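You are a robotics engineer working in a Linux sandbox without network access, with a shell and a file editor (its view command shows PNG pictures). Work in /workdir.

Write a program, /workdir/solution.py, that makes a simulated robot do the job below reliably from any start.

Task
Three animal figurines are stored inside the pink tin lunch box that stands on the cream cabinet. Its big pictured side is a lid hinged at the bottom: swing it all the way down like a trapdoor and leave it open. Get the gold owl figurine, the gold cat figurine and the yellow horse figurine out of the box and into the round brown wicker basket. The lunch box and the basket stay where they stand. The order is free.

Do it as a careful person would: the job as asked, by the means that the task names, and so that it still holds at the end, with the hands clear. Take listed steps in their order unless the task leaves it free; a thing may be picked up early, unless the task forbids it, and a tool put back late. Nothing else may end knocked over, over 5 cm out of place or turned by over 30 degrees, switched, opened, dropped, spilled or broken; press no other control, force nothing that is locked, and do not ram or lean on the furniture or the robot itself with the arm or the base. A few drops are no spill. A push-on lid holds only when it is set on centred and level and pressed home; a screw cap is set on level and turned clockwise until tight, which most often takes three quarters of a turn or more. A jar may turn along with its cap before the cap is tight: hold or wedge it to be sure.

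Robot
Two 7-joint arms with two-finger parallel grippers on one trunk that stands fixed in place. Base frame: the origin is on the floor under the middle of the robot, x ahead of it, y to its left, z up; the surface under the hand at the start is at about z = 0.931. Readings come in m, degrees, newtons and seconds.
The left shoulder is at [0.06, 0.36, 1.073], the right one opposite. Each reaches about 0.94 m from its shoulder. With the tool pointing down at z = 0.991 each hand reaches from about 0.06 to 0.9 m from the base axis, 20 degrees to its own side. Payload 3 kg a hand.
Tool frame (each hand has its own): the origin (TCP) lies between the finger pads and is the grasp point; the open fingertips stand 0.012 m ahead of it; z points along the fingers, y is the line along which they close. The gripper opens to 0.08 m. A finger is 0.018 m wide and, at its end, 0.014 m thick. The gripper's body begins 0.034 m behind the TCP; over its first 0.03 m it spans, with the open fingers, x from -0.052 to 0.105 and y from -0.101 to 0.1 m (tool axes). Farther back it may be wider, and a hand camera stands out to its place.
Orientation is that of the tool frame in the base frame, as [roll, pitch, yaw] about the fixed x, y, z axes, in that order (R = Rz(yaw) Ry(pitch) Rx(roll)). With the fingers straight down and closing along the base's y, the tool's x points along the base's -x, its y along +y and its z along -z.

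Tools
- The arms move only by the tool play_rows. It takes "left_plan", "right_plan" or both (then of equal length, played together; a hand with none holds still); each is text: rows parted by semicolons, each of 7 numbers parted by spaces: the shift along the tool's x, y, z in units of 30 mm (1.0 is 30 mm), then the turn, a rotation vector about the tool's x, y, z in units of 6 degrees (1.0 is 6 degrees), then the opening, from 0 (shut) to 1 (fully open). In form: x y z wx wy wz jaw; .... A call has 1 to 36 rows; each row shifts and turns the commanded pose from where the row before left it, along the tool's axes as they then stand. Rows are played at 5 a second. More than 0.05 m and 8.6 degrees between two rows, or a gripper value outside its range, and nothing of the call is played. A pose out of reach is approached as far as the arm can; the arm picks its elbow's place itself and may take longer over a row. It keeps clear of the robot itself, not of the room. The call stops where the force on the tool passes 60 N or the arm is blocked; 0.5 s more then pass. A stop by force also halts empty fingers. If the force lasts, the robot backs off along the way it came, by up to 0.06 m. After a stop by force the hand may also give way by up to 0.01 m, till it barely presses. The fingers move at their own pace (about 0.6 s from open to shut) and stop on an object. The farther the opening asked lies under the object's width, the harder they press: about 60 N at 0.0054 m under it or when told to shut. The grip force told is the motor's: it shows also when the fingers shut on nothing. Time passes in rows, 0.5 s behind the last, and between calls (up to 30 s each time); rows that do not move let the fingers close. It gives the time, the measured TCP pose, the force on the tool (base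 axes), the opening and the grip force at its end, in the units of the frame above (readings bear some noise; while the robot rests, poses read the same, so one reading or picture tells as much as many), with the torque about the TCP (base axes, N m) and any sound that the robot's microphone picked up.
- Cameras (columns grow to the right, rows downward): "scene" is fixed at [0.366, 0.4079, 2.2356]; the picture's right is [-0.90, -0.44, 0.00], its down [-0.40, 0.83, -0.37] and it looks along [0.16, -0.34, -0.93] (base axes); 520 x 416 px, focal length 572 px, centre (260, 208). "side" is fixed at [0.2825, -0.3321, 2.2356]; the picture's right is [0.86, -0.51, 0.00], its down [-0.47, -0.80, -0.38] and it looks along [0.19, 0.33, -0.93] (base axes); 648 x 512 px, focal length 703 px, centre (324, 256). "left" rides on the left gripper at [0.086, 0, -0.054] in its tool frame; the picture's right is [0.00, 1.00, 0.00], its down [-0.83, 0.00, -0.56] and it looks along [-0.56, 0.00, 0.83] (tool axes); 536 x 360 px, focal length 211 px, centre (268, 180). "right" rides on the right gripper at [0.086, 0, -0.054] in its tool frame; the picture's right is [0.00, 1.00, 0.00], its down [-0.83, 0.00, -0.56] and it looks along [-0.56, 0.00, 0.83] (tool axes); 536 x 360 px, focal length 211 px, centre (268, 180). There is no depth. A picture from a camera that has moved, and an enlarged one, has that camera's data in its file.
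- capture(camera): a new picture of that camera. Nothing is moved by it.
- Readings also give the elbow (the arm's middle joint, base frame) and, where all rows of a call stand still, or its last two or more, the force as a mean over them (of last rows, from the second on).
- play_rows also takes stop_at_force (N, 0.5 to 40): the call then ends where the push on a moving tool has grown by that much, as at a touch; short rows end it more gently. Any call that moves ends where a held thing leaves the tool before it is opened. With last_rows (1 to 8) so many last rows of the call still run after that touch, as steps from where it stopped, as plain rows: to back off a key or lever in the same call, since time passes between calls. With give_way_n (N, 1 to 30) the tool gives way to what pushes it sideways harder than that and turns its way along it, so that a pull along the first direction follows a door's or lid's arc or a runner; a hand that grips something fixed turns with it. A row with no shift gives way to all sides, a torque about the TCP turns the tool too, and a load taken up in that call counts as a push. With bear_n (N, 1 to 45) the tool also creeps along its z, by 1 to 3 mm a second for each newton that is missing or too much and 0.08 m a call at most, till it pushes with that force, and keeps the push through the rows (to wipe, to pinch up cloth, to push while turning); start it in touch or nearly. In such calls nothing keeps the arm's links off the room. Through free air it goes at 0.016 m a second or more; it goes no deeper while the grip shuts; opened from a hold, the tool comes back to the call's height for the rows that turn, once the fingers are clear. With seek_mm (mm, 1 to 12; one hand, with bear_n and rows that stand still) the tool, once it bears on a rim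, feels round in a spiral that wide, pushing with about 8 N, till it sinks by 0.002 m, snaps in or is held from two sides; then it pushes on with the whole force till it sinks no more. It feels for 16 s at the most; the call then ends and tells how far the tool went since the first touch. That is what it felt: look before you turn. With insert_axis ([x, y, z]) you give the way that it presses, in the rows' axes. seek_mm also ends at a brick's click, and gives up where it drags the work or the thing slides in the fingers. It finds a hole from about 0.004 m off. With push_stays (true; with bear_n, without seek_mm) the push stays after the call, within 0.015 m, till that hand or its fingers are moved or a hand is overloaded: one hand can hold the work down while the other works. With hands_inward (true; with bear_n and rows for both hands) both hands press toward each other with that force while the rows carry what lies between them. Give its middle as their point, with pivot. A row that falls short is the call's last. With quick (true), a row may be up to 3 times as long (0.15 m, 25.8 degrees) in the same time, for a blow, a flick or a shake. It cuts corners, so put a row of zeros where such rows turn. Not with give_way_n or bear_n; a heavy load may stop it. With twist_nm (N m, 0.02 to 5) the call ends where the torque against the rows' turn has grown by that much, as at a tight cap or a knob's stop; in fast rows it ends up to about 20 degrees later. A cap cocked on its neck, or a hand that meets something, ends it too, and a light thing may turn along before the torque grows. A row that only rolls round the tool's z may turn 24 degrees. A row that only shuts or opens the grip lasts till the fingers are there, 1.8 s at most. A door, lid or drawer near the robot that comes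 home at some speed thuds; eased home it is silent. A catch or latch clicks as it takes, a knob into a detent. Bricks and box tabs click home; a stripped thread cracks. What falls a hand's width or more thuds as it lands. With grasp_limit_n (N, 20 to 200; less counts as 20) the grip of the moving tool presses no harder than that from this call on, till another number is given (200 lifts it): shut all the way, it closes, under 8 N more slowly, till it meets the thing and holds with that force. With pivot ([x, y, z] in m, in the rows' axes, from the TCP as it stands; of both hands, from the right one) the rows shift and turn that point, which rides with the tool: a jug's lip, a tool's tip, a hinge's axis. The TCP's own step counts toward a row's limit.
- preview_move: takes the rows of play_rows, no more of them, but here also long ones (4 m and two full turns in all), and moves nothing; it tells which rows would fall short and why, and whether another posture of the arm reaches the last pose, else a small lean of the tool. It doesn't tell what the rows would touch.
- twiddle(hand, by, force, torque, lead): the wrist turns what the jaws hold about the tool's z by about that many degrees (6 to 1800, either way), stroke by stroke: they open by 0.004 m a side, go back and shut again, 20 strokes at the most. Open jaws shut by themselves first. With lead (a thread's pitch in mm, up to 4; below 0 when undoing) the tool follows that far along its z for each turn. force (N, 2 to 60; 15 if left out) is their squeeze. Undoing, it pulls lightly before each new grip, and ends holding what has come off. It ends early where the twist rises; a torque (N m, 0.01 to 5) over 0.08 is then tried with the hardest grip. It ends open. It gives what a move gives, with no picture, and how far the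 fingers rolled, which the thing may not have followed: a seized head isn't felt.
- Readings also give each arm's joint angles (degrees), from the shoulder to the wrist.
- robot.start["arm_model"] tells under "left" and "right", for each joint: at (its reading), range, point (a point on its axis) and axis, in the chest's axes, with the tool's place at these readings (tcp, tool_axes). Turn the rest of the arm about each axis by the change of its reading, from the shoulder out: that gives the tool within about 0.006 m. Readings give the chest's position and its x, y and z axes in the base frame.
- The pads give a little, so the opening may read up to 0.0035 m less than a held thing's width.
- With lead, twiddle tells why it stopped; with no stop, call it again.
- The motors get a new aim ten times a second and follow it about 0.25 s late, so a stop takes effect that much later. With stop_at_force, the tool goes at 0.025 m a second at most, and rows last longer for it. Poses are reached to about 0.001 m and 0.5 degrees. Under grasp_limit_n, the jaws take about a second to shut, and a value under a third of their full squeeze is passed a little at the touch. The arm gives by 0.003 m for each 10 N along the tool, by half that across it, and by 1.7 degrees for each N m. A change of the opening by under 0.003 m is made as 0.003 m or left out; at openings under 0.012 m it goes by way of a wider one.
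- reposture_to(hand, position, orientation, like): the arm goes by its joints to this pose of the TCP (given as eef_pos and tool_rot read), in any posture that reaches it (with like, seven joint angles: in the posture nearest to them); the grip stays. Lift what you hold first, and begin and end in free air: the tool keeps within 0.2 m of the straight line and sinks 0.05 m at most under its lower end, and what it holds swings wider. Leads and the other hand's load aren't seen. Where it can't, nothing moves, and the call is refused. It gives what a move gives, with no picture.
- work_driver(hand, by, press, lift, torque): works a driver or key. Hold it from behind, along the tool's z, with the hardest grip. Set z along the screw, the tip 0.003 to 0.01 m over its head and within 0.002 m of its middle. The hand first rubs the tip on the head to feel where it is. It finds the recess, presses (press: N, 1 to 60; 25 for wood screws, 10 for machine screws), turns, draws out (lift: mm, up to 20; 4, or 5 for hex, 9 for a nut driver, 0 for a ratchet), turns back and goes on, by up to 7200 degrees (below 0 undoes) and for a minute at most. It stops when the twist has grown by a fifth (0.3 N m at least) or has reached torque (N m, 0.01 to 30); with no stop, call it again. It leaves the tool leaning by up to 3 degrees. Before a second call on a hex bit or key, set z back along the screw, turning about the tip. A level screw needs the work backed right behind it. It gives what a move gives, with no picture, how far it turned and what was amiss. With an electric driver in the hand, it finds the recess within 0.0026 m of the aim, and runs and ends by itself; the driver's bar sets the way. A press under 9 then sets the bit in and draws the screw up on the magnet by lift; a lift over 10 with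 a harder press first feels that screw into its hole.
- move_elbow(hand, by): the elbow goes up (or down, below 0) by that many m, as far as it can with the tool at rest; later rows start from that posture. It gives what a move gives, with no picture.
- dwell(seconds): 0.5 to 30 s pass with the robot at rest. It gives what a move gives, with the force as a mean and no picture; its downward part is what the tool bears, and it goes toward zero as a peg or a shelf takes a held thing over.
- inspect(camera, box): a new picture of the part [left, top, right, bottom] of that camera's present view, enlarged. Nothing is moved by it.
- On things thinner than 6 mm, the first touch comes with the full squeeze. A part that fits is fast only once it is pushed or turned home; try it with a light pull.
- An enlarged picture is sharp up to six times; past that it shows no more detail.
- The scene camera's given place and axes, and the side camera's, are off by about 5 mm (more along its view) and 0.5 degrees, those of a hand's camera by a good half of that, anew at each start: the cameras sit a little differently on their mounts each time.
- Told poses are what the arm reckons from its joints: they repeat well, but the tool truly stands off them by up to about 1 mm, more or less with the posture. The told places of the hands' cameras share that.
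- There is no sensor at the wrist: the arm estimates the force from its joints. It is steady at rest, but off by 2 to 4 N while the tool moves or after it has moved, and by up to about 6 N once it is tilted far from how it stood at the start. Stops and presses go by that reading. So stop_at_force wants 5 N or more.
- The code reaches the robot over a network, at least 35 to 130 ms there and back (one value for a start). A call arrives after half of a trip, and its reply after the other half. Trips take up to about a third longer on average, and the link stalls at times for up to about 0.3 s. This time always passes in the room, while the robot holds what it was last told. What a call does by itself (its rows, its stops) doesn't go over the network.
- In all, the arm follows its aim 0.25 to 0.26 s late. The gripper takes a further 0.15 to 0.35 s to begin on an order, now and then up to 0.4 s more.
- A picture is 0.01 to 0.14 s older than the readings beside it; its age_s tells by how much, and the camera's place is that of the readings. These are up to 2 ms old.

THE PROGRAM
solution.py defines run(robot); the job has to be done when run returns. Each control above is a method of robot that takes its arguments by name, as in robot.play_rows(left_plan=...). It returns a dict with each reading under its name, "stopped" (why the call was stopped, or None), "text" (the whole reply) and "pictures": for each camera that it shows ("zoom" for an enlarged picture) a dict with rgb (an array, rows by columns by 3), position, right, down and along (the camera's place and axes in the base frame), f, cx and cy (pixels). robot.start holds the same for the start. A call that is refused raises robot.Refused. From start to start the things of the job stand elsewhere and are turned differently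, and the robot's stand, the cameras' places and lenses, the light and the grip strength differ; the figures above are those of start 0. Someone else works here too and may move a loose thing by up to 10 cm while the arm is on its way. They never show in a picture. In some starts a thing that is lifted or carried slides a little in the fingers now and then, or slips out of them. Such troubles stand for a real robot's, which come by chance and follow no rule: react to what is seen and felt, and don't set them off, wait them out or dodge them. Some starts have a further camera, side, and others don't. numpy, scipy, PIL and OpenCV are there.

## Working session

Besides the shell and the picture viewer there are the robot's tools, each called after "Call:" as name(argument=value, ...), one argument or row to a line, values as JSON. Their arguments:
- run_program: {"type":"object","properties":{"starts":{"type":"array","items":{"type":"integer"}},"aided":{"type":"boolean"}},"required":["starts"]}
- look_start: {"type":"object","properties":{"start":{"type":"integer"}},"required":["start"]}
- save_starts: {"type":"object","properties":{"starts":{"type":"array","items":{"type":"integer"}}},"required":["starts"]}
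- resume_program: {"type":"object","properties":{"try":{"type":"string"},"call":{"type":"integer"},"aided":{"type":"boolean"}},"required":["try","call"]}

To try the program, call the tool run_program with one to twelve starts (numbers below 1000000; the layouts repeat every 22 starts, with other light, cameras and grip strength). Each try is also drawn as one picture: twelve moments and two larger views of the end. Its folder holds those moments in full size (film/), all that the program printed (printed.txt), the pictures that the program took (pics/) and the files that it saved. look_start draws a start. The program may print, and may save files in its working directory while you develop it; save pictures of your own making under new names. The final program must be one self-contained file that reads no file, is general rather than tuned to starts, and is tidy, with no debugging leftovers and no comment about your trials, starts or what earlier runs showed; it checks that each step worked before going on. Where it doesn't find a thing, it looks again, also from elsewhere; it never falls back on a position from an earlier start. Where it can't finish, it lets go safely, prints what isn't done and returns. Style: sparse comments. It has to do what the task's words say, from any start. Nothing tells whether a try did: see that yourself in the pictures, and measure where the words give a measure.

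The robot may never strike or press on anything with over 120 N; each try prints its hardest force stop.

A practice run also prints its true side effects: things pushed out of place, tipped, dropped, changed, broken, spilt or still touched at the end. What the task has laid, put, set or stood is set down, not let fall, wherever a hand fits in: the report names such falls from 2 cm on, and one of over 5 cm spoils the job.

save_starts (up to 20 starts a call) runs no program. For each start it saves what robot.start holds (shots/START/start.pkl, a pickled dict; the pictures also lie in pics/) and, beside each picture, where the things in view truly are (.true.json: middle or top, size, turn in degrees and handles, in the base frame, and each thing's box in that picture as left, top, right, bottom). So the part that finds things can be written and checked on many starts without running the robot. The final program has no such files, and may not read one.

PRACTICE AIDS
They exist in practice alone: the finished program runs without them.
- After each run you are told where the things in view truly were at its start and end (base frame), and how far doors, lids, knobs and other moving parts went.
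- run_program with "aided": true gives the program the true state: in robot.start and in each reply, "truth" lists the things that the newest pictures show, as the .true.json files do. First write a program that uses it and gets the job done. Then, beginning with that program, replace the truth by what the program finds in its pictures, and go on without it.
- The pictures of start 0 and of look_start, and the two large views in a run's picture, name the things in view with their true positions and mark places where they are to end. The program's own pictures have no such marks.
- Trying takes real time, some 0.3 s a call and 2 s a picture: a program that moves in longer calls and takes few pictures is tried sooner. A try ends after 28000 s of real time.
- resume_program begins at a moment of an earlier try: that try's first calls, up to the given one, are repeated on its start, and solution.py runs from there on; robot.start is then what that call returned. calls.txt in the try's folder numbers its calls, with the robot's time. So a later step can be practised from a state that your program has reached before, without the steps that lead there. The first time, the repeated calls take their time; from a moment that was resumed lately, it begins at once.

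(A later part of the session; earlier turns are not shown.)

```bash
cd /workdir && cat dev/p5*.py
```

```text
# ---------------------------------------------------------------- planning the lid and the transfers

LIFTS = (0.026, 0.018, 0.01)
EASY, RISKY = 7, 13  # costs of a transfer


def lid_stroke(box, lean, aside, flip):
    """Tool poses and openings: into the gap behind the lid, then down with the lid resting on the near finger."""
    hinge = box.frame[:3, 3] + aside * box.frame[:3, 1]
    length = box.LID * box.scale

    def tool(tip, tilt):
        return aim(tip + TIP * box.up_lid(tilt), -box.up_lid(tilt), flip * box.frame[:3, 1])

    lid_edge = hinge + length * box.up_lid(box.angle) + 0.002 * box.up_lid(box.angle - 90)
    box_edge = hinge + box.scale * box.frame[:3, :3] @ (box.FRONT, 0, box.TOP)
    inward = box.up_lid(lean - 90)
    play = min(((box_edge - lid_edge) @ inward - FINGER) / 2, 0.008)
    opening = 0.022
    middle = lid_edge + (play - opening / 2) * inward
    poses = [tool(middle + back * box.up_lid(lean), lean) for back in (0.05, 0.008, -0.013)]
    openings = [opening] * 3
    # Half way down the hand stands still and the opening fingers lower the lid; this keeps the palm off the top.
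    first, halfway, opened, last = np.clip(box.angle + np.array([8, 8, 18, 18]), (0, 35, 45, 82.5), 82.5)
    stages = [(first, lean, opening, 0.016), (halfway, 40, opening, 0.016), (opened, 40, FULL_OPEN, 0.016),
              (opened, 40, FULL_OPEN, 0.016), (last, 35, FULL_OPEN, 0.012)]
    for before, after, count in zip(stages, stages[1:], (10, 10, 3, 14)):
        for angle, tilt, opening, depth in np.linspace(before, after, count):
            edge = hinge + length * box.up_lid(angle) - 0.002 * box.up_lid(angle - 90)
            poses.append(tool(edge - depth * box.up_lid(tilt) + opening / 2 * box.up_lid(tilt - 90), tilt))
            openings.append(opening)
    return poses, openings


def plan_lid(rig, room):
    """The lean, place and flip for the lid's stroke, the hand for it and the posture to begin in."""
    options = list(product((10, 18, 25), (0.04, -0.04, 0.075, -0.075), (1, -1)))
    paths = np.array([lid_stroke(room.box, *option)[0] for option in options])[:, [0, 2, 5, 9, 12, 22, 30, 35, 39]]
    bare = replace(room, with_lid=False)
    gaps = bare.clearance(paths[:, :-2], PALM).min(1)
    costs = 0.04 * np.array(options)[:, 0] + 5 * np.maximum(1 - gaps / 0.015, 0) ** 2
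    index, hand, posture = rig.choose(bare, paths, costs)
    return options[index], hand, posture


@dataclass
class Transfer:
    """One pick and place, as poses of the tool."""
    hand: str
    posture: np.ndarray
    ready: np.ndarray
    grasp: np.ndarray
    width: float
    opening: float
    cost: float
    lifted_posture: np.ndarray
    way: list = None
    goal: np.ndarray = None
    fall: float = 0.0
    basket: Basket = None  # where the basket stood when a goal in it was chosen


def cost_of(transfer):
    return transfer.cost if transfer else np.inf


def backed_off(tools, by=0.06):
    return shifted(tools, -by * tools[..., :3, 2])


def grasp_poses(figure, from_above):
    """Tool poses that grip the upright figurine, each with the width there and a cost."""
    axes = figure.frame[:3, :3]
    for grip in figure.shape.grips:
        point = figure.frame[:3, 3] + figure.scale * axes @ grip.point
        if from_above:
            step, leans, shorts = 15.0, range(-30, 31, 10), (0.0, 0.004)
        else:
            step, leans, shorts = 7.5, (*range(-85, -39, 5), *range(40, 86, 5)), (-0.002, 0.001)
        closings = heading(np.arange(0, 180, step)) if grip.across is None else [axes @ grip.across]
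        for closing, sign, lean, short in product(closings, (1, -1), leans, shorts):
            y = sign * closing
            z = turn(y, lean) @ unit(y * y[2] - UP)
            yield aim(point - short * z, z, np.cross(y, z)), grip.width * figure.scale, grip.cost + 150 * short


def plain_grasps(room, figure, from_above):
    """Grasps of an upright figurine at which the hand fits in, as arrays: tool poses, widths, openings and costs."""
    tools, widths, costs = map(np.array, zip(*grasp_poses(figure, from_above)))
    others = room.without(figure.name)
    ways = np.stack([backed_off(tools, by) for by in (0, 0.015, 0.035, 0.06)], 1)
    palm = np.minimum(room.clearance(ways, PALM).min(1),
                      (room.shelf_distance(to_world(ways, PALM[:, :3])) - PALM[:, 3]).min((1, 2)) / 2.5)
    openings, best = np.zeros(len(tools)), np.full(len(tools), -1.0)
    for width, play in product(set(widths), (0.002, 0.003, 0.004, 0.006, 0.010)):
        some = np.flatnonzero((widths == width) & (palm > 0.002))
        fingers = others.clearance(ways[some, :3], finger_balls(width + 2 * play)).min(1, initial=1)
        better = np.minimum(fingers, play) > best[some]
        best[some[better]], openings[some[better]] = np.minimum(fingers, play)[better], width + 2 * play
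    costs = costs + 4 * np.maximum(1 - palm / 0.012, 0) ** 2 + 4 * np.maximum(1 - best / 0.007, 0) ** 2
    keep = [i for i in np.argsort(costs) if best[i] > 0]
    return tools[keep], widths[keep], openings[keep], costs[keep]


def contacts(figure, tools):
    """The figurine's skin in each tool's frame, and for each finger: where it would touch, the normal there, how
    far out it has to pass, and a cost that grows near the pad's edge and if the figurine meets the palm."""
    seen = np.linalg.inv(tools) @ figure.frame
    points = to_world(seen, figure.shape.skin * figure.scale).astype(np.float32)
    x, y, z = np.moveaxis(points, -1, 0)
    sides = np.array([y, -y]) - ((np.abs(x) > 0.009) | (z > TIP - 0.002))
    reach = sides - 0.6 * np.maximum(-0.007 - z, 0)
    weights = np.exp(np.maximum(reach - reach.max(-1, keepdims=True), -0.02) / 0.001)
    weights /= weights.sum(-1, keepdims=True)
    touches = np.einsum("snp,npi->sni", weights, points)
    touches[..., 1] = reach.max(-1) * [[1], [-1]]
    normals = np.einsum("nij,snj->sni", seen[:, :3, :3], weights @ figure.shape.normals)
    costs = (300 * np.maximum(np.abs(touches[..., ::2]) - 0.004, 0).sum(-1)
             + 0.4e6 * np.maximum(touches[..., 2] - 0.001, 0) ** 2
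             + 500 * np.maximum(-0.031 - (z + (np.abs(x) > 0.025)).min(-1), 0) + 50 * (reach.max(-1).sum(0) < 0.005))
    return points, touches, normals / np.maximum(norm(normals), 0.8)[..., None], sides.max(-1), costs


def pinch(figure, depth, tools):
    """Centres the tools on what lies between their fingers. A grip costs more the less it holds, and if the
    figurine can't hang down from it by the given depth."""
    points, touches, normals, sides, costs = contacts(figure, tools)
    line, middle = unit(touches[0] - touches[1] + 0.002 * EY), touches[..., 1].mean(0)
    openings = 2 * (sides - [middle, -middle]).max(0) + 0.008
    costs = (costs.sum(0) + 12 * (3 - line[:, 1] - ((normals[0] - normals[1]) * line).sum(-1))
             + 25 * norm((figure.middle - tools[:, :3, 3])[:, :2]) + 1000 * np.maximum(openings - FULL_OPEN, 0)
             + 150 * np.maximum(depth - (0.85 * points[..., 2] + 0.5 * np.abs(points[..., 0])).max(-1), 0))
    return (shifted(tools, middle[:, None] * tools[:, :3, 1]), (touches[0] - touches[1])[:, 1],
            np.clip(openings, 0, FULL_OPEN), costs)


def hook(figure, box, tools):
    """Sets the inner finger of the open hand beside the figurine, as far behind it as can be."""
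    _, touches, normals, sides, costs = contacts(figure, tools)
    inward = tools[:, :3, 1] @ box.frame[:3, 0]
    inner, sign = ((inward < 0).astype(int), np.arange(len(tools))), np.sign(inward)
    costs = costs[inner] + 30 * (1 - sign * normals[inner][:, 1]) + 30 * np.maximum(0.75 - np.abs(inward), 0)
    aside = sign * (sides[inner] + 0.003 - FULL_OPEN / 2)
    return shifted(tools, aside[:, None] * tools[:, :3, 1]), 0 * aside, np.full(len(tools), FULL_OPEN), costs


def bred_grasps(room, figure, fitted, random):
    """Holds of any kind, bred from random ones, for a figurine that lies or stands in a corner."""
    def rated(tools):
        tools, widths, openings, costs = fitted(tools)
        ways = np.stack([shifted(tools, 0.003 * UP), *(backed_off(tools, by) for by in (0, 0.02, 0.05))], 1)
        opened = hand[:, :3] + openings[:, None, None, None] / 2 * np.outer(sides, EY)
        gaps = others.distance(to_world(ways, opened)) - hand[:, 3]
        least = gaps.min((1, 2))
        costs += 8 * np.clip(1 - least / 0.006, 0, 1.5) ** 2 + 100 * np.maximum(0.001 - gaps, 0).sum((1, 2))
        return [tools, widths, openings, costs, least]

    others, count = room.without(figure.name), 3000
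    hand = np.vstack([PALM, finger_balls(0)])
    sides = np.sign(hand[:, 1]) * (np.arange(len(hand)) >= len(PALM))
    yaws = random.uniform(-1, 1, count) * (70 if room.box.holds(figure) else 180)
    axes = (room.box.frame[:3, :3] @ turn(UP, yaws) @ turn(EY, random.uniform(90, 180, count))
            @ turn(UP, random.normal(0, 15, count) + random.choice((0, 180), count)))
    best = rated(pose(random.choice(figure.shape.skin * figure.scale, count) @ figure.frame[:3, :3].T
                      + figure.frame[:3, 3], axes))
    for count, step in zip(np.geomspace(500, 150, 24).astype(int), np.geomspace(1, 0.2, 24)):
        order = np.argsort(best[3])[:count]
        best = [column[order] for column in best]
        for _ in range(2):
            tried = rated(best[0] @ pose(random.normal(0, 0.003 * step, (count, 3)),
                                         turn(random.normal(0, 7 * step, (count, 3)), 1)))
            better = tried[3] < best[3]
            for column, new in zip(best, tried):
                column[better] = new[better]
    keep = [i for i in np.argsort(best[3]) if best[4][i] > 0 and best[3][i] < 16]
    return [column[keep] for column in best[:4]]


def reachable_grasps(rig, room, grasps):
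    """The best grasps for each hand and each lean of the tool."""
    tools, widths, openings, costs = (column[:300] for column in grasps)
    if not len(tools):
        return []
    paths = np.stack([backed_off(tools), tools, shifted(tools, 0.015 * UP)], 1)
    kinds = np.round(np.column_stack([tools[:, 2, 0] * 10, tools[:, 2, 3] * 500]))
    found = []
    for hand in HANDS:
        first, last, cost = rig.best_postures(room, hand, paths)
        cost, taken = cost + costs, []
        for i in np.argsort(cost)[:np.isfinite(cost).sum()]:
            if taken.count(tuple(kinds[i])) < 2:
                taken.append(tuple(kinds[i]))
                found.append(Transfer(hand, first[i], paths[i, 0], tools[i], widths[i], openings[i], cost[i], last[i]))
    return sorted(found, key=cost_of)


def in_hand(figure, tool):
    balls = figure.balls()
    return np.column_stack([to_local(tool, balls[:, :3]), balls[:, 3]])


def resting(tools, load, level):
    """The tool poses raised or lowered so that the load just touches the level."""
    lowest = (to_world(tools, load[:, :3])[..., 2] - load[:, 3]).min(-1)
    return shifted(tools, np.multiply.outer(level - lowest, UP))


def basket_spots(room, figure, anywhere):
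    """Places on the basket's floor, with costs: near the wall and close up, to leave room for the rest."""
    basket = room.basket
    ring = (basket.TAPER * basket.radius - basket.WALL - 0.03) * heading(np.arange(0, 360, 20.0))
    spots = basket.foot + np.vstack([ring, 1.17 * ring, 0.5 * ring[::2], np.zeros(3)])
    costs = np.repeat((0, 0.5, 1.5, 2), (18, 18, 9, 1))
    inside = [other.balls() for other in room.without(figure.name).figures.values() if basket.holds(other)]
    if inside:
        gap = balls_distance(spots * (1, 1, 0), np.vstack(inside) * (1, 1, 0, 1)) - figure.shape.foot_radius
        costs += 150 * np.maximum(0.008 - gap, 0) + 100 * np.maximum(gap - 0.01, 0) * (len(inside) == 1)
    keep = np.flatnonzero(costs < costs.min() + (3 if anywhere else 0.45))
    keep = keep[::1 + len(keep) // (20 if anywhere else 8)]
    return spots[keep], costs[keep]


def basket_goals(rig, room, figure, transfer, spots, spot_costs):
    """Ways to end the transfer in the basket, with the figurine as low and as upright as the hand allows."""
    basket, others = room.basket, room.without(figure.name)
    load = in_hand(figure, transfer.grasp)
    hand = np.vstack([PALM + (0, 0, 0, 0.003), finger_balls(transfer.width + 0.012) + (0, 0, 0, 0.001), load])
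    grasp, middle = transfer.grasp[:3, :3], to_local(transfer.grasp, figure.middle)
    axis = grasp.T @ figure.frame[:3, 2]
    plumb = aim(np.zeros(3), -UP, np.cross(UP, grasp[:, 1]))[:3, :3]
    tilted = [grasp] if figure.upright else plumb @ turn(EY, np.array([-32, -16, 0, 16, 32]))
    options = list(product(tilted, range(-160, 161, 20), range(len(spots))))
    options = [options[i] for i in rig.random.permutation(len(options))[:400]]
    axes = turn(UP, [yaw for _, yaw, _ in options]) @ np.array([axes for axes, _, _ in options])
    tools = resting(pose(spots[[spot for _, _, spot in options]] - axes @ middle, axes), load,
                    basket.foot[2] + basket.FLOOR)
    costs = np.array([spot_costs[spot] + 0.004 * abs(yaw) for _, yaw, spot in options]) + 1 - axes[:, 2] @ axis
    found, waiting = [], np.flatnonzero(rig.arms[transfer.hand].within_reach(tools))
    outside = replace(others, basket=None, figures={}).clearance(tools[waiting], PALM, floors=False)
    costs[waiting] += 3 * np.maximum(1 - outside / 0.02, 0) ** 2
    waiting = waiting[outside > 0.005]
    for fall in (0, 0.003, 0.006, 0.009, 0.012, 0.016, 0.022, 0.03, 0.038):
        raised = shifted(tools[waiting], fall * UP)
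        fits = Room(room.table, basket=basket).clearance(raised, hand, floors=False) > 0
        fits[fits] = others.clearance(raised[fits], hand, floors=False) > 0
        found += [replace(transfer, goal=goal, fall=fall, basket=basket, cost=transfer.cost + cost + 250 * fall)
                  for goal, cost in zip(raised[fits], costs[waiting[fits]])]
        waiting = waiting[~fits]
        if len(found) > 30:
            break
    return found


def ways_to_basket(room, figure, transfer):
    """Corner points of the carry: straight across, round the box's corner, or over the box."""
    load = in_hand(figure, transfer.grasp)
    ends = np.array([transfer.grasp, transfer.goal])
    up, over = resting(ends, load, room.basket.foot[2] + room.basket.height + 0.03)
    start, end = to_local(room.box.frame, ends[:, :3, 3])
    corner = between(up, over, 2)[0]
    corner[:2, 3] = to_world(room.box.frame, np.array([(min(start[0], -0.13), end[1], 0)]))[0, :2]
    high = resting(ends, load, room.table + 0.235)
    return [([up, between(up, over, 2)[0], over], 0.0), ([up, corner, over], 0.3), ([*high, over], 1.5)]


def best_carry(rig, room, figure, transfers):
    """The cheapest of the transfers whose way is clear for load, hand and arm."""
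    others, best = room.without(figure.name), None
    transfers = sorted(transfers, key=cost_of)
    for first in range(0, len(transfers), 90):
        if cost_of(best) < transfers[first].cost + 0.7:
            break
        for hand in HANDS:
            batch, paths = [], []
            for transfer in transfers[first:first + 90]:
                if transfer.hand != hand:
                    continue
                corners = [transfer.grasp, *transfer.way, transfer.goal]
                path = np.array([step for a, b in zip(corners, corners[1:]) for step in between(a, b, 10)])
                load = in_hand(figure, transfer.grasp)
                palm, gaps = (others.clearance(path, balls, floors=False) for balls in (PALM, load))
                if palm.min() > min(palm[0] - 0.002, 0.001) and gaps.min() > min(gaps[0], 0) - 0.001:
                    tight = 4 * max(1 - np.minimum(palm, gaps)[-31:-10].min() / 0.028, 0) ** 2
                    batch.append(replace(transfer, cost=transfer.cost + tight))
                    paths.append(path[1::2])
            if batch:
                starts = np.array([transfer.lifted_posture for transfer in batch])
                costs = rig.track(others, hand, starts, np.array(paths))[2] + [transfer.cost for transfer in batch]
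                if costs.min() < cost_of(best):
                    best = replace(batch[costs.argmin()], cost=costs.min())
    return best


def plan_to_basket(rig, room, figure, grasps, anywhere):
    spots = basket_spots(room, figure, anywhere)
    goals = [goal for transfer in grasps for goal in basket_goals(rig, room, figure, transfer, *spots)]
    goals = sorted(goals, key=cost_of)[:300]
    return best_carry(rig, room, figure, [replace(goal, way=way, cost=goal.cost + cost)
                                          for goal in goals for way, cost in ways_to_basket(room, figure, goal)])


def plan_to_lid(rig, room, figure, grasps):
    """Draws the figurine out onto the open lid, where it can be gripped from above."""
    box, options = room.box, []
    side = np.sign(to_local(box.frame, room.basket.foot)[1])
    inward = to_local(box.frame, figure.balls()[:, :3])[:, 0].max()
    outward = -np.clip(inward + 0.027, 0, 0.13) * box.frame[:3, 0]
    # A foot that touches the lid's edge would take the box along, so it is swung inward before the lift.
    swing = turn(box.frame[:3, 1], -5 * (figure.upright and box.holds(figure) and inward < 0.055))
    spots = ((0.125, 0.045, 0), (0.125, 0, 0.3), (0.10, 0.045, 0.8), (0.125, -0.045, 1))
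    for transfer, (out, aside, cost), yaw, lift in product(grasps[:16], spots, (0, -20, 20), LIFTS):
        spot = to_world(box.lid_frame(), box.scale * np.array([(0.002, side * aside, out)]))[0]
        grasp, axes = transfer.grasp, turn(UP, yaw) @ transfer.grasp[:3, :3]
        goal = resting(pose(spot - axes @ to_local(grasp, figure.middle), axes), in_hand(figure, grasp), spot[2])
        swung = pose(grasp[:3, 3] + 0.003 * UP, swing @ grasp[:3, :3])
        way = [swung, shifted(swung, (lift - 0.003) * UP), shifted(grasp, max(lift, 0.016) * UP + outward),
               shifted(goal, 0.02 * UP)]
        options.append(replace(transfer, way=way, goal=goal, cost=transfer.cost + cost + 0.01 * abs(yaw) - 60 * lift))
    return best_carry(rig, room, figure, options)


def plan_forward(rig, room, figure, grasps):
    """Draws a figurine from the back of the box to its front, when the hand has no room to lift it."""
    balls = figure.balls()
    by = (to_local(room.box.frame, balls[:, :3])[:, 0] - balls[:, 3]).min() - 0.005
    options = []
    for transfer, aside in product(grasps[:16] if by > 0.006 else [], (0, -0.4, 0.4)):
        ends = [transfer.grasp, shifted(transfer.grasp, by * room.box.frame[:3, :3] @ (-1, aside, 0))]
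        cost = 1 + 30 * abs(to_local(room.box.frame, ends[1][:3, 3])[1])
        options.append(replace(transfer, way=[shifted(end, 0.003 * UP) for end in ends], goal=ends[1],
                               cost=transfer.cost + cost))
    return best_carry(rig, room, figure, options)


def plan_stage(rig, room, figure, grasps):
    grasps = reachable_grasps(rig, room, grasps)
    staged = plan_to_lid(rig, room, figure, grasps)
    return plan_forward(rig, room, figure, grasps) if not staged and room.box.holds(figure) else staged


def plan_transfer(rig, room, figure, bold):
    """Into the basket if the hand can get low enough there with it, else to a better place on the lid."""
    def bred(hold, detail):
        return bred_grasps(room, figure, partial(hold, figure, detail), rig.random)

    direct, staged, inside = None, None, room.box.holds(figure)
    if not inside:
        grasps = (reachable_grasps(rig, room, plain_grasps(room, figure, True)) if figure.upright else
                  reachable_grasps(rig, room, bred(pinch, room.basket.height - 0.03))[:24])
        for anywhere in (False, True):
            direct = plan_to_basket(rig, room, figure, grasps, anywhere) or direct
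            if direct and direct.fall < (0.017 if anywhere else 0.01):
                return direct
        if direct and (bold or norm(figure.middle - room.box.point(-0.12, 0, 0.03)) < 0.06):
            return direct
    if figure.upright:
        staged = plan_stage(rig, room, figure, plain_grasps(room, figure, False))
    if cost_of(staged) > EASY:
        staged = min(staged, plan_stage(rig, room, figure, bred(pinch, 0)), key=cost_of)
    if inside and cost_of(staged) > EASY and not bold:
        raise Stuck(f"the {figure.name} is hard to get at")
    if inside and cost_of(staged) > RISKY:
        staged = plan_forward(rig, room, figure, reachable_grasps(rig, room, bred(hook, room.box))) or staged
    if not (staged or direct):
        raise Stuck(f"no way found to take the {figure.name}")
    return staged or direct


def plan_onward(rig, room, figure, transfer):
    """A new way into the basket for a figurine that is already held."""
    held = replace(transfer, grasp=rig.tool(transfer.hand), lifted_posture=rig.joints(transfer.hand))
    onward = plan_to_basket(rig, room, figure, [held], True)
    if not onward:
        raise Trouble("the basket can't be reached with this grip")
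    return onward


def plan_retreat(room, tool, opening):
    """Two steps up or back, whichever leaves the hand more room."""
    balls, ways = np.vstack([PALM, finger_balls(opening)]), []
    for first in (shifted(tool, 0.055 * UP), backed_off(tool, 0.055)):
        for second in (shifted(first, 0.04 * UP), backed_off(first, 0.04)):
            gaps = room.clearance(np.array(between(tool, first, 6) + between(first, second, 3)), balls)
            ways.append((np.minimum(gaps, 0.01).sum(), [first, second]))
    return max(ways, key=SCORE)[1]


def plan_views(rig, room, mount, target, radius, elevation):
    """A hand and two postures in which its camera sees the surroundings of the target from different sides."""
    cameras, costs = [], []
    bearings = np.arange(90, 270, 15) + rig.random.uniform(0, 15)
    distance = np.clip(2.3 * radius, 0.23, 0.34)
    for bearing, height, farther, roll in product(bearings, (25, 38, 52, 68), (0, 0.04), (0, 180)):
        away = room.box.frame[:3, :3] @ turn(UP, bearing) @ turn(EY, -height)
        camera = aim(target + (distance + farther) * away[:, 0], -away[:, 0], turn(away[:, 0], roll) @ -away[:, 1])
        cameras.append(camera @ pose(np.zeros(3), turn(EX, -8)))
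        costs.append(0.02 * abs(height - elevation) + 0.005 * abs(bearing - 180) + 5 * farther)
    tools = np.array(cameras) @ np.linalg.inv(mount)
    eyes = np.array(cameras)[:, :3, 3]
    keep = ((room.clearance(tools, HAND_OUTLINE) > 0.035)
            & (room.shelf_distance(np.linspace(eyes, target, 8)[:-1]).min(0) > 0.02))
    tools, eyes, costs = tools[keep], eyes[keep], np.array(costs)[keep]
    marks = np.vstack([target, target + 0.6 * radius * heading(np.arange(0, 360, 45.0))])
    shown = replace(room, figures={}).shows(np.repeat(eyes, len(marks), 0), np.tile(marks, (len(eyes), 1)))
    costs -= 4 * shown.reshape(-1, len(marks)).mean(1)
    apart = np.degrees(norm(unit(eyes - target)[:, None] - unit(eyes - target)))
    offers = [(np.inf, None, None)]
    for hand in HANDS if len(tools) else ():
        q, _, cost = rig.best_postures(room, hand, tools[:, None], 6)
        cost += costs + 0.5 * rig.parked(hand)
        pairs = cost[:, None] + cost + 0.15 * np.maximum(42 - apart, 0) + 0.004 * norm(q[:, None] - q)
        pair = q[list(np.unravel_index(pairs.argmin(), pairs.shape))]
        offers.append((pairs.min(), hand, pair[np.argsort(norm(pair - rig.joints(hand)))]))
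    cost, hand, postures = min(offers, key=SCORE)
    if not np.isfinite(cost):
        raise Stuck("no clear place to look from")
    return hand, postures
```

```bash
cd /workdir && cat dev/p8*.py
```

```text
# ---------------------------------------------------------------- the job

TURN = 3  # setbacks after which another figurine gets its turn


class Job:
    def __init__(self, robot):
        self.rig = Rig(robot)
        self.watch = Watch(self.rig)
        self.room = self.watch.room
        self.lookouts = {hand: self.rig.joints(hand) for hand in HANDS}
        self.setbacks = dict.fromkeys(("lid", *SHAPES), 0.0)
        self.troubles = {}

    def survey(self):
        """Looks round from where the hands are, and if that fails from other places."""
        for share in (0, 0.3, 0.15, 0.6):
            try:
                return self.watch.survey()
            except Trouble:
                for hand in sorted(HANDS, key=self.rig.parked):
                    with suppress(Trouble):
                        self.rig.travel(self.room, hand, share * PARKED + (1 - share) * self.lookouts[hand])
        return self.watch.survey()

    def lid_is_open(self):
        return self.room.box is not None and self.room.box.angle > 84

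    def open_lid(self):
        rig, room = self.rig, self.room
        option, hand, posture = plan_lid(rig, room)
        rig.bring(room, hand, posture)
        self.watch.check(self.watch.glance(hand))
        (above, near, inside, *arc), openings = lid_stroke(room.box, *option)
        rig.set_opening(hand, openings[0])
        for aside in (0, 0.002, -0.002, 0.004):
            shift = aside * room.box.frame[:3, 0]
            rig.move(hand, [shifted(near, shift)], speed=0.06)
            rig.follow(hand, [shifted(inside, shift)], speed=0.015, stop_at_force=6)
            if rig.short_of(hand, shifted(inside, shift)) < 0.005:
                break
        else:
            rig.move(hand, [above], openings=[FULL_OPEN])
            raise Astray("the finger didn't get behind the lid")
        rig.follow(hand, arc, speed=0.05, openings=openings[3:])
        out = shifted(rig.tool(hand), -0.02 * room.box.frame[:3, 0])
        rig.follow(hand, [out], speed=0.012)
        rig.follow(hand, [shifted(out, 0.12 * UP)])
        room.box = replace(room.box, angle=88)
        self.watch.examine(room.box.point(0.02, 0, 0), 0.11)

    def in_basket(self, name):
        return name in self.room.figures and self.room.basket.holds(self.room.figures[name])

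    def advance(self, name):
        """Takes a figurine one stage on: out onto the lid, or into the basket."""
        if name in self.watch.missing:
            self.watch.search(name)
            return
        transfer = plan_transfer(self.rig, self.room, self.room.figures[name], bold=self.setbacks[name] >= TURN)
        self.rig.bring(self.room, transfer.hand, transfer.posture)
        transfer = self.line_up(name, transfer)
        try:
            self.grip(name, transfer)
            self.carry(name, transfer)
        except Trouble:
            self.watch.lose(name)
            raise
        finally:
            self.let_go(name, transfer.hand)
        self.confirm(name, transfer)

    def line_up(self, name, transfer):
        """Looks at the figurine once more and centres the fingers on it."""
        rig, watch, hand, planned = self.rig, self.watch, transfer.hand, self.room.figures[name]
        rig.move(hand, [transfer.ready])
        watch.check(watch.glance(hand))
        score, seen = watch.compare(planned, [watch.look(hand, planned.middle, 0.07)], 0.003)
        grasp = seen.frame @ np.linalg.inv(planned.frame) @ transfer.grasp
        off = to_local(transfer.grasp, grasp[:3, 3])
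        if score < LIKELY or abs(off[1]) > 0.004 or norm(off) > 0.008:
            watch.lose(name)
            raise Trouble(f"the {name} isn't where it was")
        shift = off[1] * transfer.grasp[:3, 1]
        self.room.figures[name] = planned.shifted(shift)
        return replace(transfer, grasp=shifted(transfer.grasp, shift),
                       way=[shifted(transfer.way[0], shift), *transfer.way[1:]])

    def grip(self, name, transfer):
        rig, hand = self.rig, transfer.hand
        rig.set_opening(hand, transfer.opening)
        rig.move(hand, [backed_off(transfer.grasp, 0.04)], speed=0.06)
        rig.follow(hand, [transfer.grasp], speed=0.025, stop_at_force=7)
        if rig.short_of(hand, transfer.grasp) > 0.005:
            raise Trouble(f"the hand didn't get to the {name}")
        if transfer.width:
            rig.set_opening(hand, 0, grasp_limit_n=40)
            least = transfer.width - 0.008 if transfer.basket else 0
            if not max(least, 0.004) < rig.width(hand) < transfer.width + 0.006:
                raise Trouble(f"the {name} wasn't gripped")

    def carry(self, name, transfer):
        rig, room, hand, figure = self.rig, self.room, transfer.hand, self.room.figures[name]
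        start, width, trail = rig.tool(hand), rig.width(hand), []

        def go(way):
            for corner in way:
                if abs(rig.width(hand) - width) > 0.003 and len(trail) < 2:
                    raise Trouble(f"the {name} slid in the fingers")
                rig.move(hand, [corner], speed=0.06 if rig.short_of(hand, corner) < 0.1 else 0.12)
                if transfer.basket:
                    trail.append(corner)

        def note_place():
            room.figures[name] = replace(figure, frame=rig.tool(hand) @ np.linalg.inv(start) @ figure.frame)

        def go_over_basket():
            go(transfer.way)
            note_place()
            self.watch.check_basket(self.watch.glance(hand))
            return room.basket.foot - transfer.basket.foot

        try:
            if transfer.basket:
                shift = go_over_basket()
                if norm(shift) > 0.01:
                    transfer = plan_onward(rig, room, room.figures[name], transfer)
                    shift = go_over_basket()
                transfer = replace(transfer, way=[shifted(transfer.way[-1], shift)], goal=shifted(transfer.goal, shift))
            go(transfer.way)
            self.set_down(hand, transfer.goal, 0.001 if transfer.fall else 0.004)
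        except Trouble:
            rig.settle()
            if rig.width(hand) > 0.003:
                for other in filter(self.in_basket, room.without(name).figures):
                    self.watch.lose(other)
                rig.follow(hand, trail[::-1], speed=0.08)
                here = rig.tool(hand)
                rig.follow(hand, [shifted(here, (start[2, 3] - here[2, 3]) * UP)], stop_at_force=6)
            raise
        finally:
            note_place()

    def set_down(self, hand, goal, beyond):
        rig = self.rig
        for _ in range(3):
            before = rig.short_of(hand, goal)
            if before > 0.025:
                rig.follow(hand, [shifted(goal, 0.012 * UP)], speed=0.025, stop_at_force=7)
            if rig.width(hand) < 0.003:
                raise Trouble("the figurine slipped from the fingers")
            if rig.short_of(hand, goal) < 0.025:
                rig.follow(hand, [shifted(goal, -beyond * UP)], speed=0.012, stop_at_force=6)
                return
            if before - rig.short_of(hand, goal) < 0.006:
                break
        raise Trouble("something is in the way where the figurine should stand")

    def let_go(self, name, hand):
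        rig = self.rig
        rig.set_opening(hand, rig.width(hand) + 0.012 if rig.opening[hand] == 0 else rig.opening[hand])
        rig.follow(hand, plan_retreat(self.room.without(name), rig.tool(hand), rig.opening[hand]), speed=0.08)
        rig.set_opening(hand, FULL_OPEN)

    def confirm(self, name, transfer):
        """Looks whether the figurine is where it was put; after the last one, whether all are in the basket."""
        watch, figure = self.watch, settled(self.room.figures[name], self.room)
        watch.lose(name)
        watch.check([watch.look(transfer.hand)])
        score, _ = watch.compare(figure, [watch.look(transfer.hand, figure.middle, 0.08)], 0.003)
        if score > LIKELY and transfer.width:
            watch.regain(figure)
        if not self.undone():
            watch.examine(self.room.basket.foot, 0.09)

    def undone(self):
        return ["lid"] * (not self.lid_is_open()) + [name for name in SHAPES if not self.in_basket(name)]

    def rank(self, name):
        """The lid comes first, then a figurine just lost. The rest take turns, those outside the box ahead."""
        figure = self.room.figures.get(name)
        just_lost = not figure and not isinstance(self.troubles.get(name), Stuck)
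        return name != "lid", not just_lost, self.setbacks[name] // TURN, bool(figure and self.room.box.holds(figure))

    def work(self):
        self.survey()
        while hopeful := [name for name in self.undone() if self.setbacks[name] < 5 * TURN]:
            name = min(hopeful, key=self.rank)
            self.troubles.pop(name, None)
            try:
                if name == "lid":
                    self.open_lid()
                elif self.lid_is_open():
                    self.advance(name)
                else:
                    return
                self.setbacks[name] += 0.25
            except Trouble as why:
                self.troubles[name] = why
                self.setbacks[name] += TURN if isinstance(why, Stuck) else 1
                if isinstance(why, Astray):
                    self.survey()

    def finish(self):
        for hand in HANDS:
            try:
                self.rig.park(self.room, hand)
            except Trouble as why:
                print(f"The {hand} arm isn't drawn back: {why}.")
        for name in self.undone():
            lack = "the lid isn't open" if name == "lid" else f"the {name} isn't in the basket"
            print(f"Not done: {lack} ({self.troubles.get(name, 'not got to')}).")


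def run(robot):
    job = Job(robot)
    try:
        job.work()
    except Trouble as why:
        print(f"Giving up: {why}.")
    job.finish()
```

```bash
cd /workdir && cat dev/p3*.py
```

```text
# ---------------------------------------------------------------- the things of the job

@dataclass
class Grip:
    point: tuple
    width: float
    across: tuple = None  # closing direction; None for a round part
    cost: float = 0.0


@dataclass
class Shape:
    """A figurine at nominal size: a round foot and ellipsoids (middle, half axes, pitch); it faces +x."""
    foot_radius: float
    foot_height: float
    parts: list
    grips: list

    def __post_init__(self):
        half = self.foot_height / 2
        rim = heading(np.arange(0, 360, 30.0)) * (self.foot_radius - half) + half * UP
        balls = [np.column_stack([rim, np.full(len(rim), half)])]
        for middle, size, pitch in self.parts:
            longest, radius = np.argmax(size), np.sort(size)[1]
            reach = turn(EY, pitch)[:, longest] * (size[longest] - radius) * 0.8
            count = 1 if size[longest] < 1.2 * radius else 2 if size[longest] < 2.5 * radius else 3
            balls.append(row_of_balls(middle - reach * (count > 1), middle + reach, radius, count))
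        self.balls = np.vstack(balls)
        self.middles = np.array([middle for middle, _, _ in self.parts])
        self.stretches = np.array([turn(EY, pitch) * size for _, size, pitch in self.parts])
        self.shrinks = np.linalg.inv(self.stretches)
        counts = [int(4 + 550 * size.sum()) for _, size, _ in self.parts]
        self.owners = np.repeat(np.arange(len(counts)), counts)
        self.circles = np.vstack([ring_strokes(0, 1, count) for count in counts])
        self.skin, self.normals = self.surface()

    def surface(self):
        """Points spread over the surface, and the normals there; ears and eyes give no hold and have none."""
        points, normals = [], []
        for (middle, size, _), stretch, shrink in zip(self.parts, self.stretches, self.shrinks):
            height = np.linspace(-1, 1, int(1.7e5 * size.sum() ** 2))[:, None]
            globe = heading(137.5 * np.arange(len(height))) * np.sqrt(1 - height ** 2) + height * UP
            points.append(middle + globe @ stretch.T)
            normals.append(unit(globe @ shrink) * (size.max() > 0.008))
        outward = heading(np.arange(0, 360, 8.0))
        for height, inset in product((0, self.foot_height), (0, 0.001, 0.004, 0.007)):
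            points.append(outward * (self.foot_radius - inset) + height * UP)
            normals.append(np.tile(UP if height else -UP, (len(outward), 1)) if inset else outward)
        return np.vstack(points), np.vstack(normals)

    def outline(self, eye):
        """Strokes round each part and round the foot, and which of them lie on the silhouette."""
        eyes = np.einsum("pij,pj->pi", self.shrinks, eye - self.middles)
        near = 1 / norm(eyes)[:, None] ** 2
        side = unit(np.cross(eyes, (0.1, 0.2, 1))) * np.sqrt(np.maximum(1 - near, 0.01))
        centres, firsts, seconds = np.einsum("pij,kpj->kpi", self.stretches,
                                             [eyes * near, side, np.cross(unit(eyes), side)])[:, self.owners, None]
        body = (self.middles[self.owners, None] + centres
                + self.circles[..., :1] * firsts + self.circles[..., 1:2] * seconds)
        rings = [ring_strokes(self.foot_height * UP, self.foot_radius, 32),
                 ring_strokes(0, self.foot_radius, 32)[:, ::-1]]
        strokes = np.vstack([body, *rings])
        rays = unit((strokes[:, 0] - eye) @ np.swapaxes(self.shrinks, 1, 2))
        covered = (norm(eyes)[:, None] ** 2 - np.einsum("pni,pi->pn", rays, eyes) ** 2 < 0.98).any(0)
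        if eye[2] < 0:
            sole = eye + (body[:, 0] - eye) * eye[2] / (eye[2] - body[:, 0, 2:])
            covered[:len(body)] |= norm(sole) < self.foot_radius
        wall = rings[1][:, 1] @ eye > self.foot_radius ** 2
        rims = np.concatenate([wall != (eye[2] > self.foot_height), wall != (eye[2] < 0)])
        flipped = len(body) + np.flatnonzero(np.tile(wall, 2))
        strokes[flipped] = strokes[flipped, ::-1]
        return strokes, np.append(np.ones(len(body), bool), rims) & ~covered


def parts(*rows):
    """Ellipsoids given in mm; one on the left side stands for a pair."""
    return [(np.array([x, side, z]) / 1000, np.array(size) / 1000, pitch)
            for (x, y, z), size, pitch in rows for side in sorted({y, -abs(y)})]


SHAPES = {
    "horse": Shape(0.0207, 0.006,
                   parts(((0.5, 0, 41.5), (23.5, 8.7, 9), 0), ((16.5, 0, 58), (9, 5, 16), 28),
                         ((31, 0, 70), (13, 4.5, 6), 21), ((21, 3.5, 78), (1.8, 1.4, 4), 0),
                         ((16.3, 5.4, 23), (2.7, 3, 17), 0), ((-15, 5.4, 23), (2.7, 3, 17), 0),
                         ((-22, 0, 36.5), (2.6, 2, 11), 0), ((0, 0, 47.5), (6, 8.7, 4.3), 0)),
                   [Grip((0.021, 0, 0.063), 0.011, EY), Grip((0.005, 0, 0.043), 0.017, EY),
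                    Grip((0, 0, 0.042), 0.048, EX, 2)]),
    "cat": Shape(0.0232, 0.0075,
                 parts(((-2, 0, 31.7), (18.7, 17.3, 26), 0), ((5.6, 0, 67.5), (13.5, 14.5, 13), 0),
                       ((5, 9, 83), (3, 3.3, 7.7), 0), ((15.7, 7, 21), (4.4, 3.7, 14.4), 0),
                       ((-17.5, -13, 30), (2.7, 2.5, 20), 0)),
                 [Grip((0.0035, 0, 0.0665), 0.029), Grip((-0.002, 0, 0.033), 0.035)]),
    "owl": Shape(0.0203, 0.0075,
                 parts(((0, 0, 32), (17, 18.7, 25.4), 0), ((1.3, 0, 63.5), (14.8, 16.7, 14), 0),
                       ((0.6, 12.5, 78), (2.3, 2.5, 6.5), 0), ((14, 8, 65), (2.7, 5.7, 6.3), 0)),
                 [Grip((0.0013, 0, 0.0635), 0.0335), Grip((0, 0, 0.032), 0.037)]),
}


@dataclass
class Figure:
    name: str
    frame: np.ndarray
    scale: float = 1.0

    @property
    def shape(self):
        return SHAPES[self.name]

    @property
    def middle(self):
        return self.frame[:3, 3] + 0.036 * self.scale * self.frame[:3, 2]

    @property
    def upright(self):
        return self.frame[2, 2] > 0.95

    def balls(self):
        balls = self.shape.balls * self.scale
        return np.column_stack([to_world(self.frame, balls[:, :3]), balls[:, 3]])

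    def shifted(self, by):
        return Figure(self.name, shifted(self.frame, by), self.scale)

    def changed(self, by):
        axes = turn(by[3:6], 1) @ self.frame[:3, :3]
        place = self.middle + by[:3] - 0.036 * self.scale * axes[:, 2]
        return Figure(self.name, pose(place, axes), self.scale + by[6])

    def outline(self, eye):
        strokes, shown = self.shape.outline(to_local(self.frame, eye) / self.scale)
        return to_world(self.frame, strokes * self.scale), shown


@dataclass
class Box:
    """Its frame lies in the middle of the hinge, x into the box, z up. Sizes are nominal, times scale."""
    frame: np.ndarray
    scale: float
    angle: float
    HALF, FRONT, BACK, TOP, LID, WALL, HINGE = 0.1065, 0.0032, 0.0873, 0.1706, 0.1706, 0.0013, 0.005

    def up_lid(self, angle):
        return self.frame[:3, :3] @ turn(EY, -angle) @ UP

    def lid_frame(self):
        return self.frame @ pose(np.zeros(3), turn(EY, -self.angle))

    def point(self, *local):
        return self.frame[:3, 3] + self.frame[:3, :3] @ local

    def inland(self, points):
        """How far the points lie inside the ground plan of the box and its open lid."""
        x, y, _ = np.moveaxis(to_local(self.frame, points) / self.scale, -1, 0)
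        return np.minimum.reduce([x + self.LID, self.BACK - x, self.HALF - np.abs(y)])

    def holds(self, figure):
        return self.inland(figure.middle) > 0 and to_local(self.frame, figure.middle)[0] > -0.025

    def distance(self, points):
        local = to_local(self.frame, points) / self.scale
        low, high = np.array([(self.FRONT, -self.HALF, -self.HINGE), (self.BACK, self.HALF, self.TOP)])
        hollow = block_distance(local, low + (-1, 0.002, 0.002), high - 0.002)
        walls = np.maximum(block_distance(local, low, high), -hollow)
        walls = np.where(hollow < 0, np.hypot(hollow, np.maximum(self.FRONT - local[..., 0], 0)), walls)
        handle = block_distance(local, (0.04, -0.048, self.TOP), (0.05, 0.048, self.TOP + 0.029))
        return np.minimum(walls, handle) * self.scale

    def lid_distance(self, points):
        local = to_local(self.lid_frame(), points) / self.scale
        return block_distance(local, (-0.002, -self.HALF, 0), (0.002, self.HALF, self.LID)) * self.scale

    def changed(self, by):
        frame = pose(self.frame[:3, 3] + by[:3], turn(UP, by[3]) @ self.frame[:3, :3])
        return Box(frame, self.scale + by[4], self.angle + by[5])

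    def outline(self, eye):
        """Strokes along the edges, and which of them can show from the eye."""
        body, facing = block_strokes((self.FRONT, -self.HALF, -self.HINGE), (self.BACK, self.HALF, self.TOP),
                                     to_local(self.frame, eye) / self.scale, (7, 14, 12))
        near_rim = (body[:, 0, 0] == self.FRONT) & (facing == 2)
        body[near_rim] = np.clip(body[near_rim], (0, self.WALL - self.HALF, -1),
                                 (1, self.HALF - self.WALL, self.TOP - self.WALL))
        shown = (facing > 0) & (body[:, 0, 2] > 0)
        lid, facing = block_strokes((-self.WALL, -self.HALF, 0), (self.WALL, self.HALF, self.LID),
                                    to_local(self.lid_frame(), eye) / self.scale, (0, 14, 12))
        return (np.vstack([to_world(self.frame, body * self.scale), to_world(self.lid_frame(), lid * self.scale)]),
                np.append(shown, (facing == 1) & (lid[:, 0, 2] > 0)))


@dataclass
class Basket:
    foot: np.ndarray
    radius: float
    height: float
    TAPER, FLOOR, WALL = 0.81, 0.005, 0.004

    def covers(self, points, share=1.0):
        return norm((points - self.foot)[..., :2]) < share * self.radius

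    def holds(self, figure):
        return self.covers(figure.middle, 0.8) and figure.middle[2] < self.foot[2] + self.height

    def distance(self, points):
        local = points - self.foot
        flat = np.stack([norm(local[..., :2]), local[..., 2]], -1)
        half = self.WALL / 2
        base = np.array([self.TAPER * self.radius - half, 0])
        wall = np.array([self.radius - half, self.height - half]) - base
        share = np.clip((flat - base) @ wall / (wall @ wall), 0, 1)
        return norm(flat - base - share[..., None] * wall) - half

    def changed(self, by):
        return Basket(self.foot + (*by[:2], 0), self.radius + by[2], self.height + by[3])

    def outline(self, eye):
        """The outer edge of the far rim, the inner edge of the near one, and the wall's outline."""
        top, away = self.foot + self.height * UP, eye - self.foot
        level = self.radius * (self.TAPER + (1 - self.TAPER) * away[2] / self.height)
        grazing = np.degrees(np.arccos(min(level / norm(away[:2]), 1)))
        bearing = np.degrees(np.arctan2(away[1], away[0]))
        rings = [ring_strokes(top, self.radius, 48), ring_strokes(top, self.radius - self.WALL, 48),
                 ring_strokes(self.foot, self.TAPER * self.radius, 48)]
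        near = np.abs((np.arange(48) * 7.5 - bearing + 180) % 360 - 180) < grazing
        sides = [line_strokes(self.foot + self.TAPER * self.radius * side, top + self.radius * side, 6)
                 for side in heading(bearing + np.array([-grazing, grazing]))]
        return np.vstack(rings + sides), np.concatenate([~near, near, near, np.full(12, grazing > 25)])


@dataclass
class Room:
    """What the arms have to keep clear of. The shelf fills x > 0, y > 0 of its frame."""
    table: float
    box: Box = None
    basket: Basket = None
    shelf: np.ndarray = None
    figures: dict = field(default_factory=dict)
    top: np.ndarray = None  # a frame on the cabinet's top
    edges: tuple = None  # its front, back and right edge in that frame
    with_lid: bool = True

    def without(self, name):
        return replace(self, figures={key: figure for key, figure in self.figures.items() if key != name})

    def with_thing(self, thing):
        if isinstance(thing, Figure):
            return self.without(thing.name)
        return replace(self, box=thing) if isinstance(thing, Box) else replace(self, basket=None)

    def move_box(self, box):
        """Figurines go along with a clear shift; a slight one is taken as a better measurement."""
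        for name, figure in self.figures.items():
            if self.box.inland(figure.middle) > 0 and norm(box.frame[:3, 3] - self.box.frame[:3, 3]) > 0.012:
                self.figures[name] = replace(figure, frame=box.frame @ np.linalg.inv(self.box.frame) @ figure.frame)
        self.box, self.table = box, box.frame[2, 3] - Box.HINGE

    def move_basket(self, basket):
        for name, figure in self.figures.items():
            if self.basket.holds(figure):
                self.figures[name] = figure.shifted(basket.foot - self.basket.foot)
        self.basket = basket

    def shelf_distance(self, points):
        if self.shelf is None:
            return np.full(points.shape[:-1], np.inf)
        return block_distance(to_local(self.shelf, points), (0, 0, -3), (3, 3, 3))

    def distance(self, points, floors=True):
        flat = points.reshape(-1, 3)
        gap = self.shelf_distance(flat)
        if floors:
            gap = np.minimum(gap, flat[:, 2] - self.table)
        things = [(f.middle, 0.15, lambda p, balls=f.balls(): balls_distance(p, balls)) for f in self.figures.values()]
        if self.box:
            things.append((self.box.frame[:3, 3], 0.36, self.box.distance))
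            if self.with_lid and floors:
                things.append((self.box.frame[:3, 3], 0.34, self.box.lid_distance))
        if self.basket:
            things.append((self.basket.foot, 0.26, self.basket.distance))
        for middle, reach, distance in things:
            near = norm(flat - middle) < reach
            gap[near] = np.minimum(gap[near], distance(flat[near]))
        return gap.reshape(points.shape[:-1])

    def level(self, points):
        """Height of what a thing at each of the points would rest on."""
        x = to_local(self.box.frame, points)[..., 0]
        on_tin = np.where(x > 0, 0.002, Box.HINGE + 0.001 - x * np.cos(np.radians(self.box.angle)))
        return self.table + np.where(self.basket.covers(points), Basket.FLOOR, on_tin * (self.box.inland(points) > 0))

    def inland(self, points):
        """How far the points lie inside the edges of the cabinet's top, or of the open lid."""
        x, y, _ = np.moveaxis(to_local(self.top, points), -1, 0)
        front, back, right = self.edges
        return np.maximum(np.minimum.reduce([x - front, back - x, y - right]), self.box.inland(points))

    def shows(self, eye, points):
        """Which of the points aren't hidden from the eye."""
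        way, gone, free = unit(eye - points), np.full(len(points), 0.005), np.ones(len(points), bool)
        things = replace(self, table=-1.0, shelf=None)
        for _ in range(24):
            gap = things.distance(points + np.minimum(gone, norm(eye - points))[:, None] * way)
            free &= gap > 0.0004
            gone += np.maximum(gap, 0.0025)
        return free

    def clearance(self, tools, balls, floors=True):
        return (self.distance(to_world(tools, balls[:, :3]), floors) - balls[:, 3]).min(-1)
```

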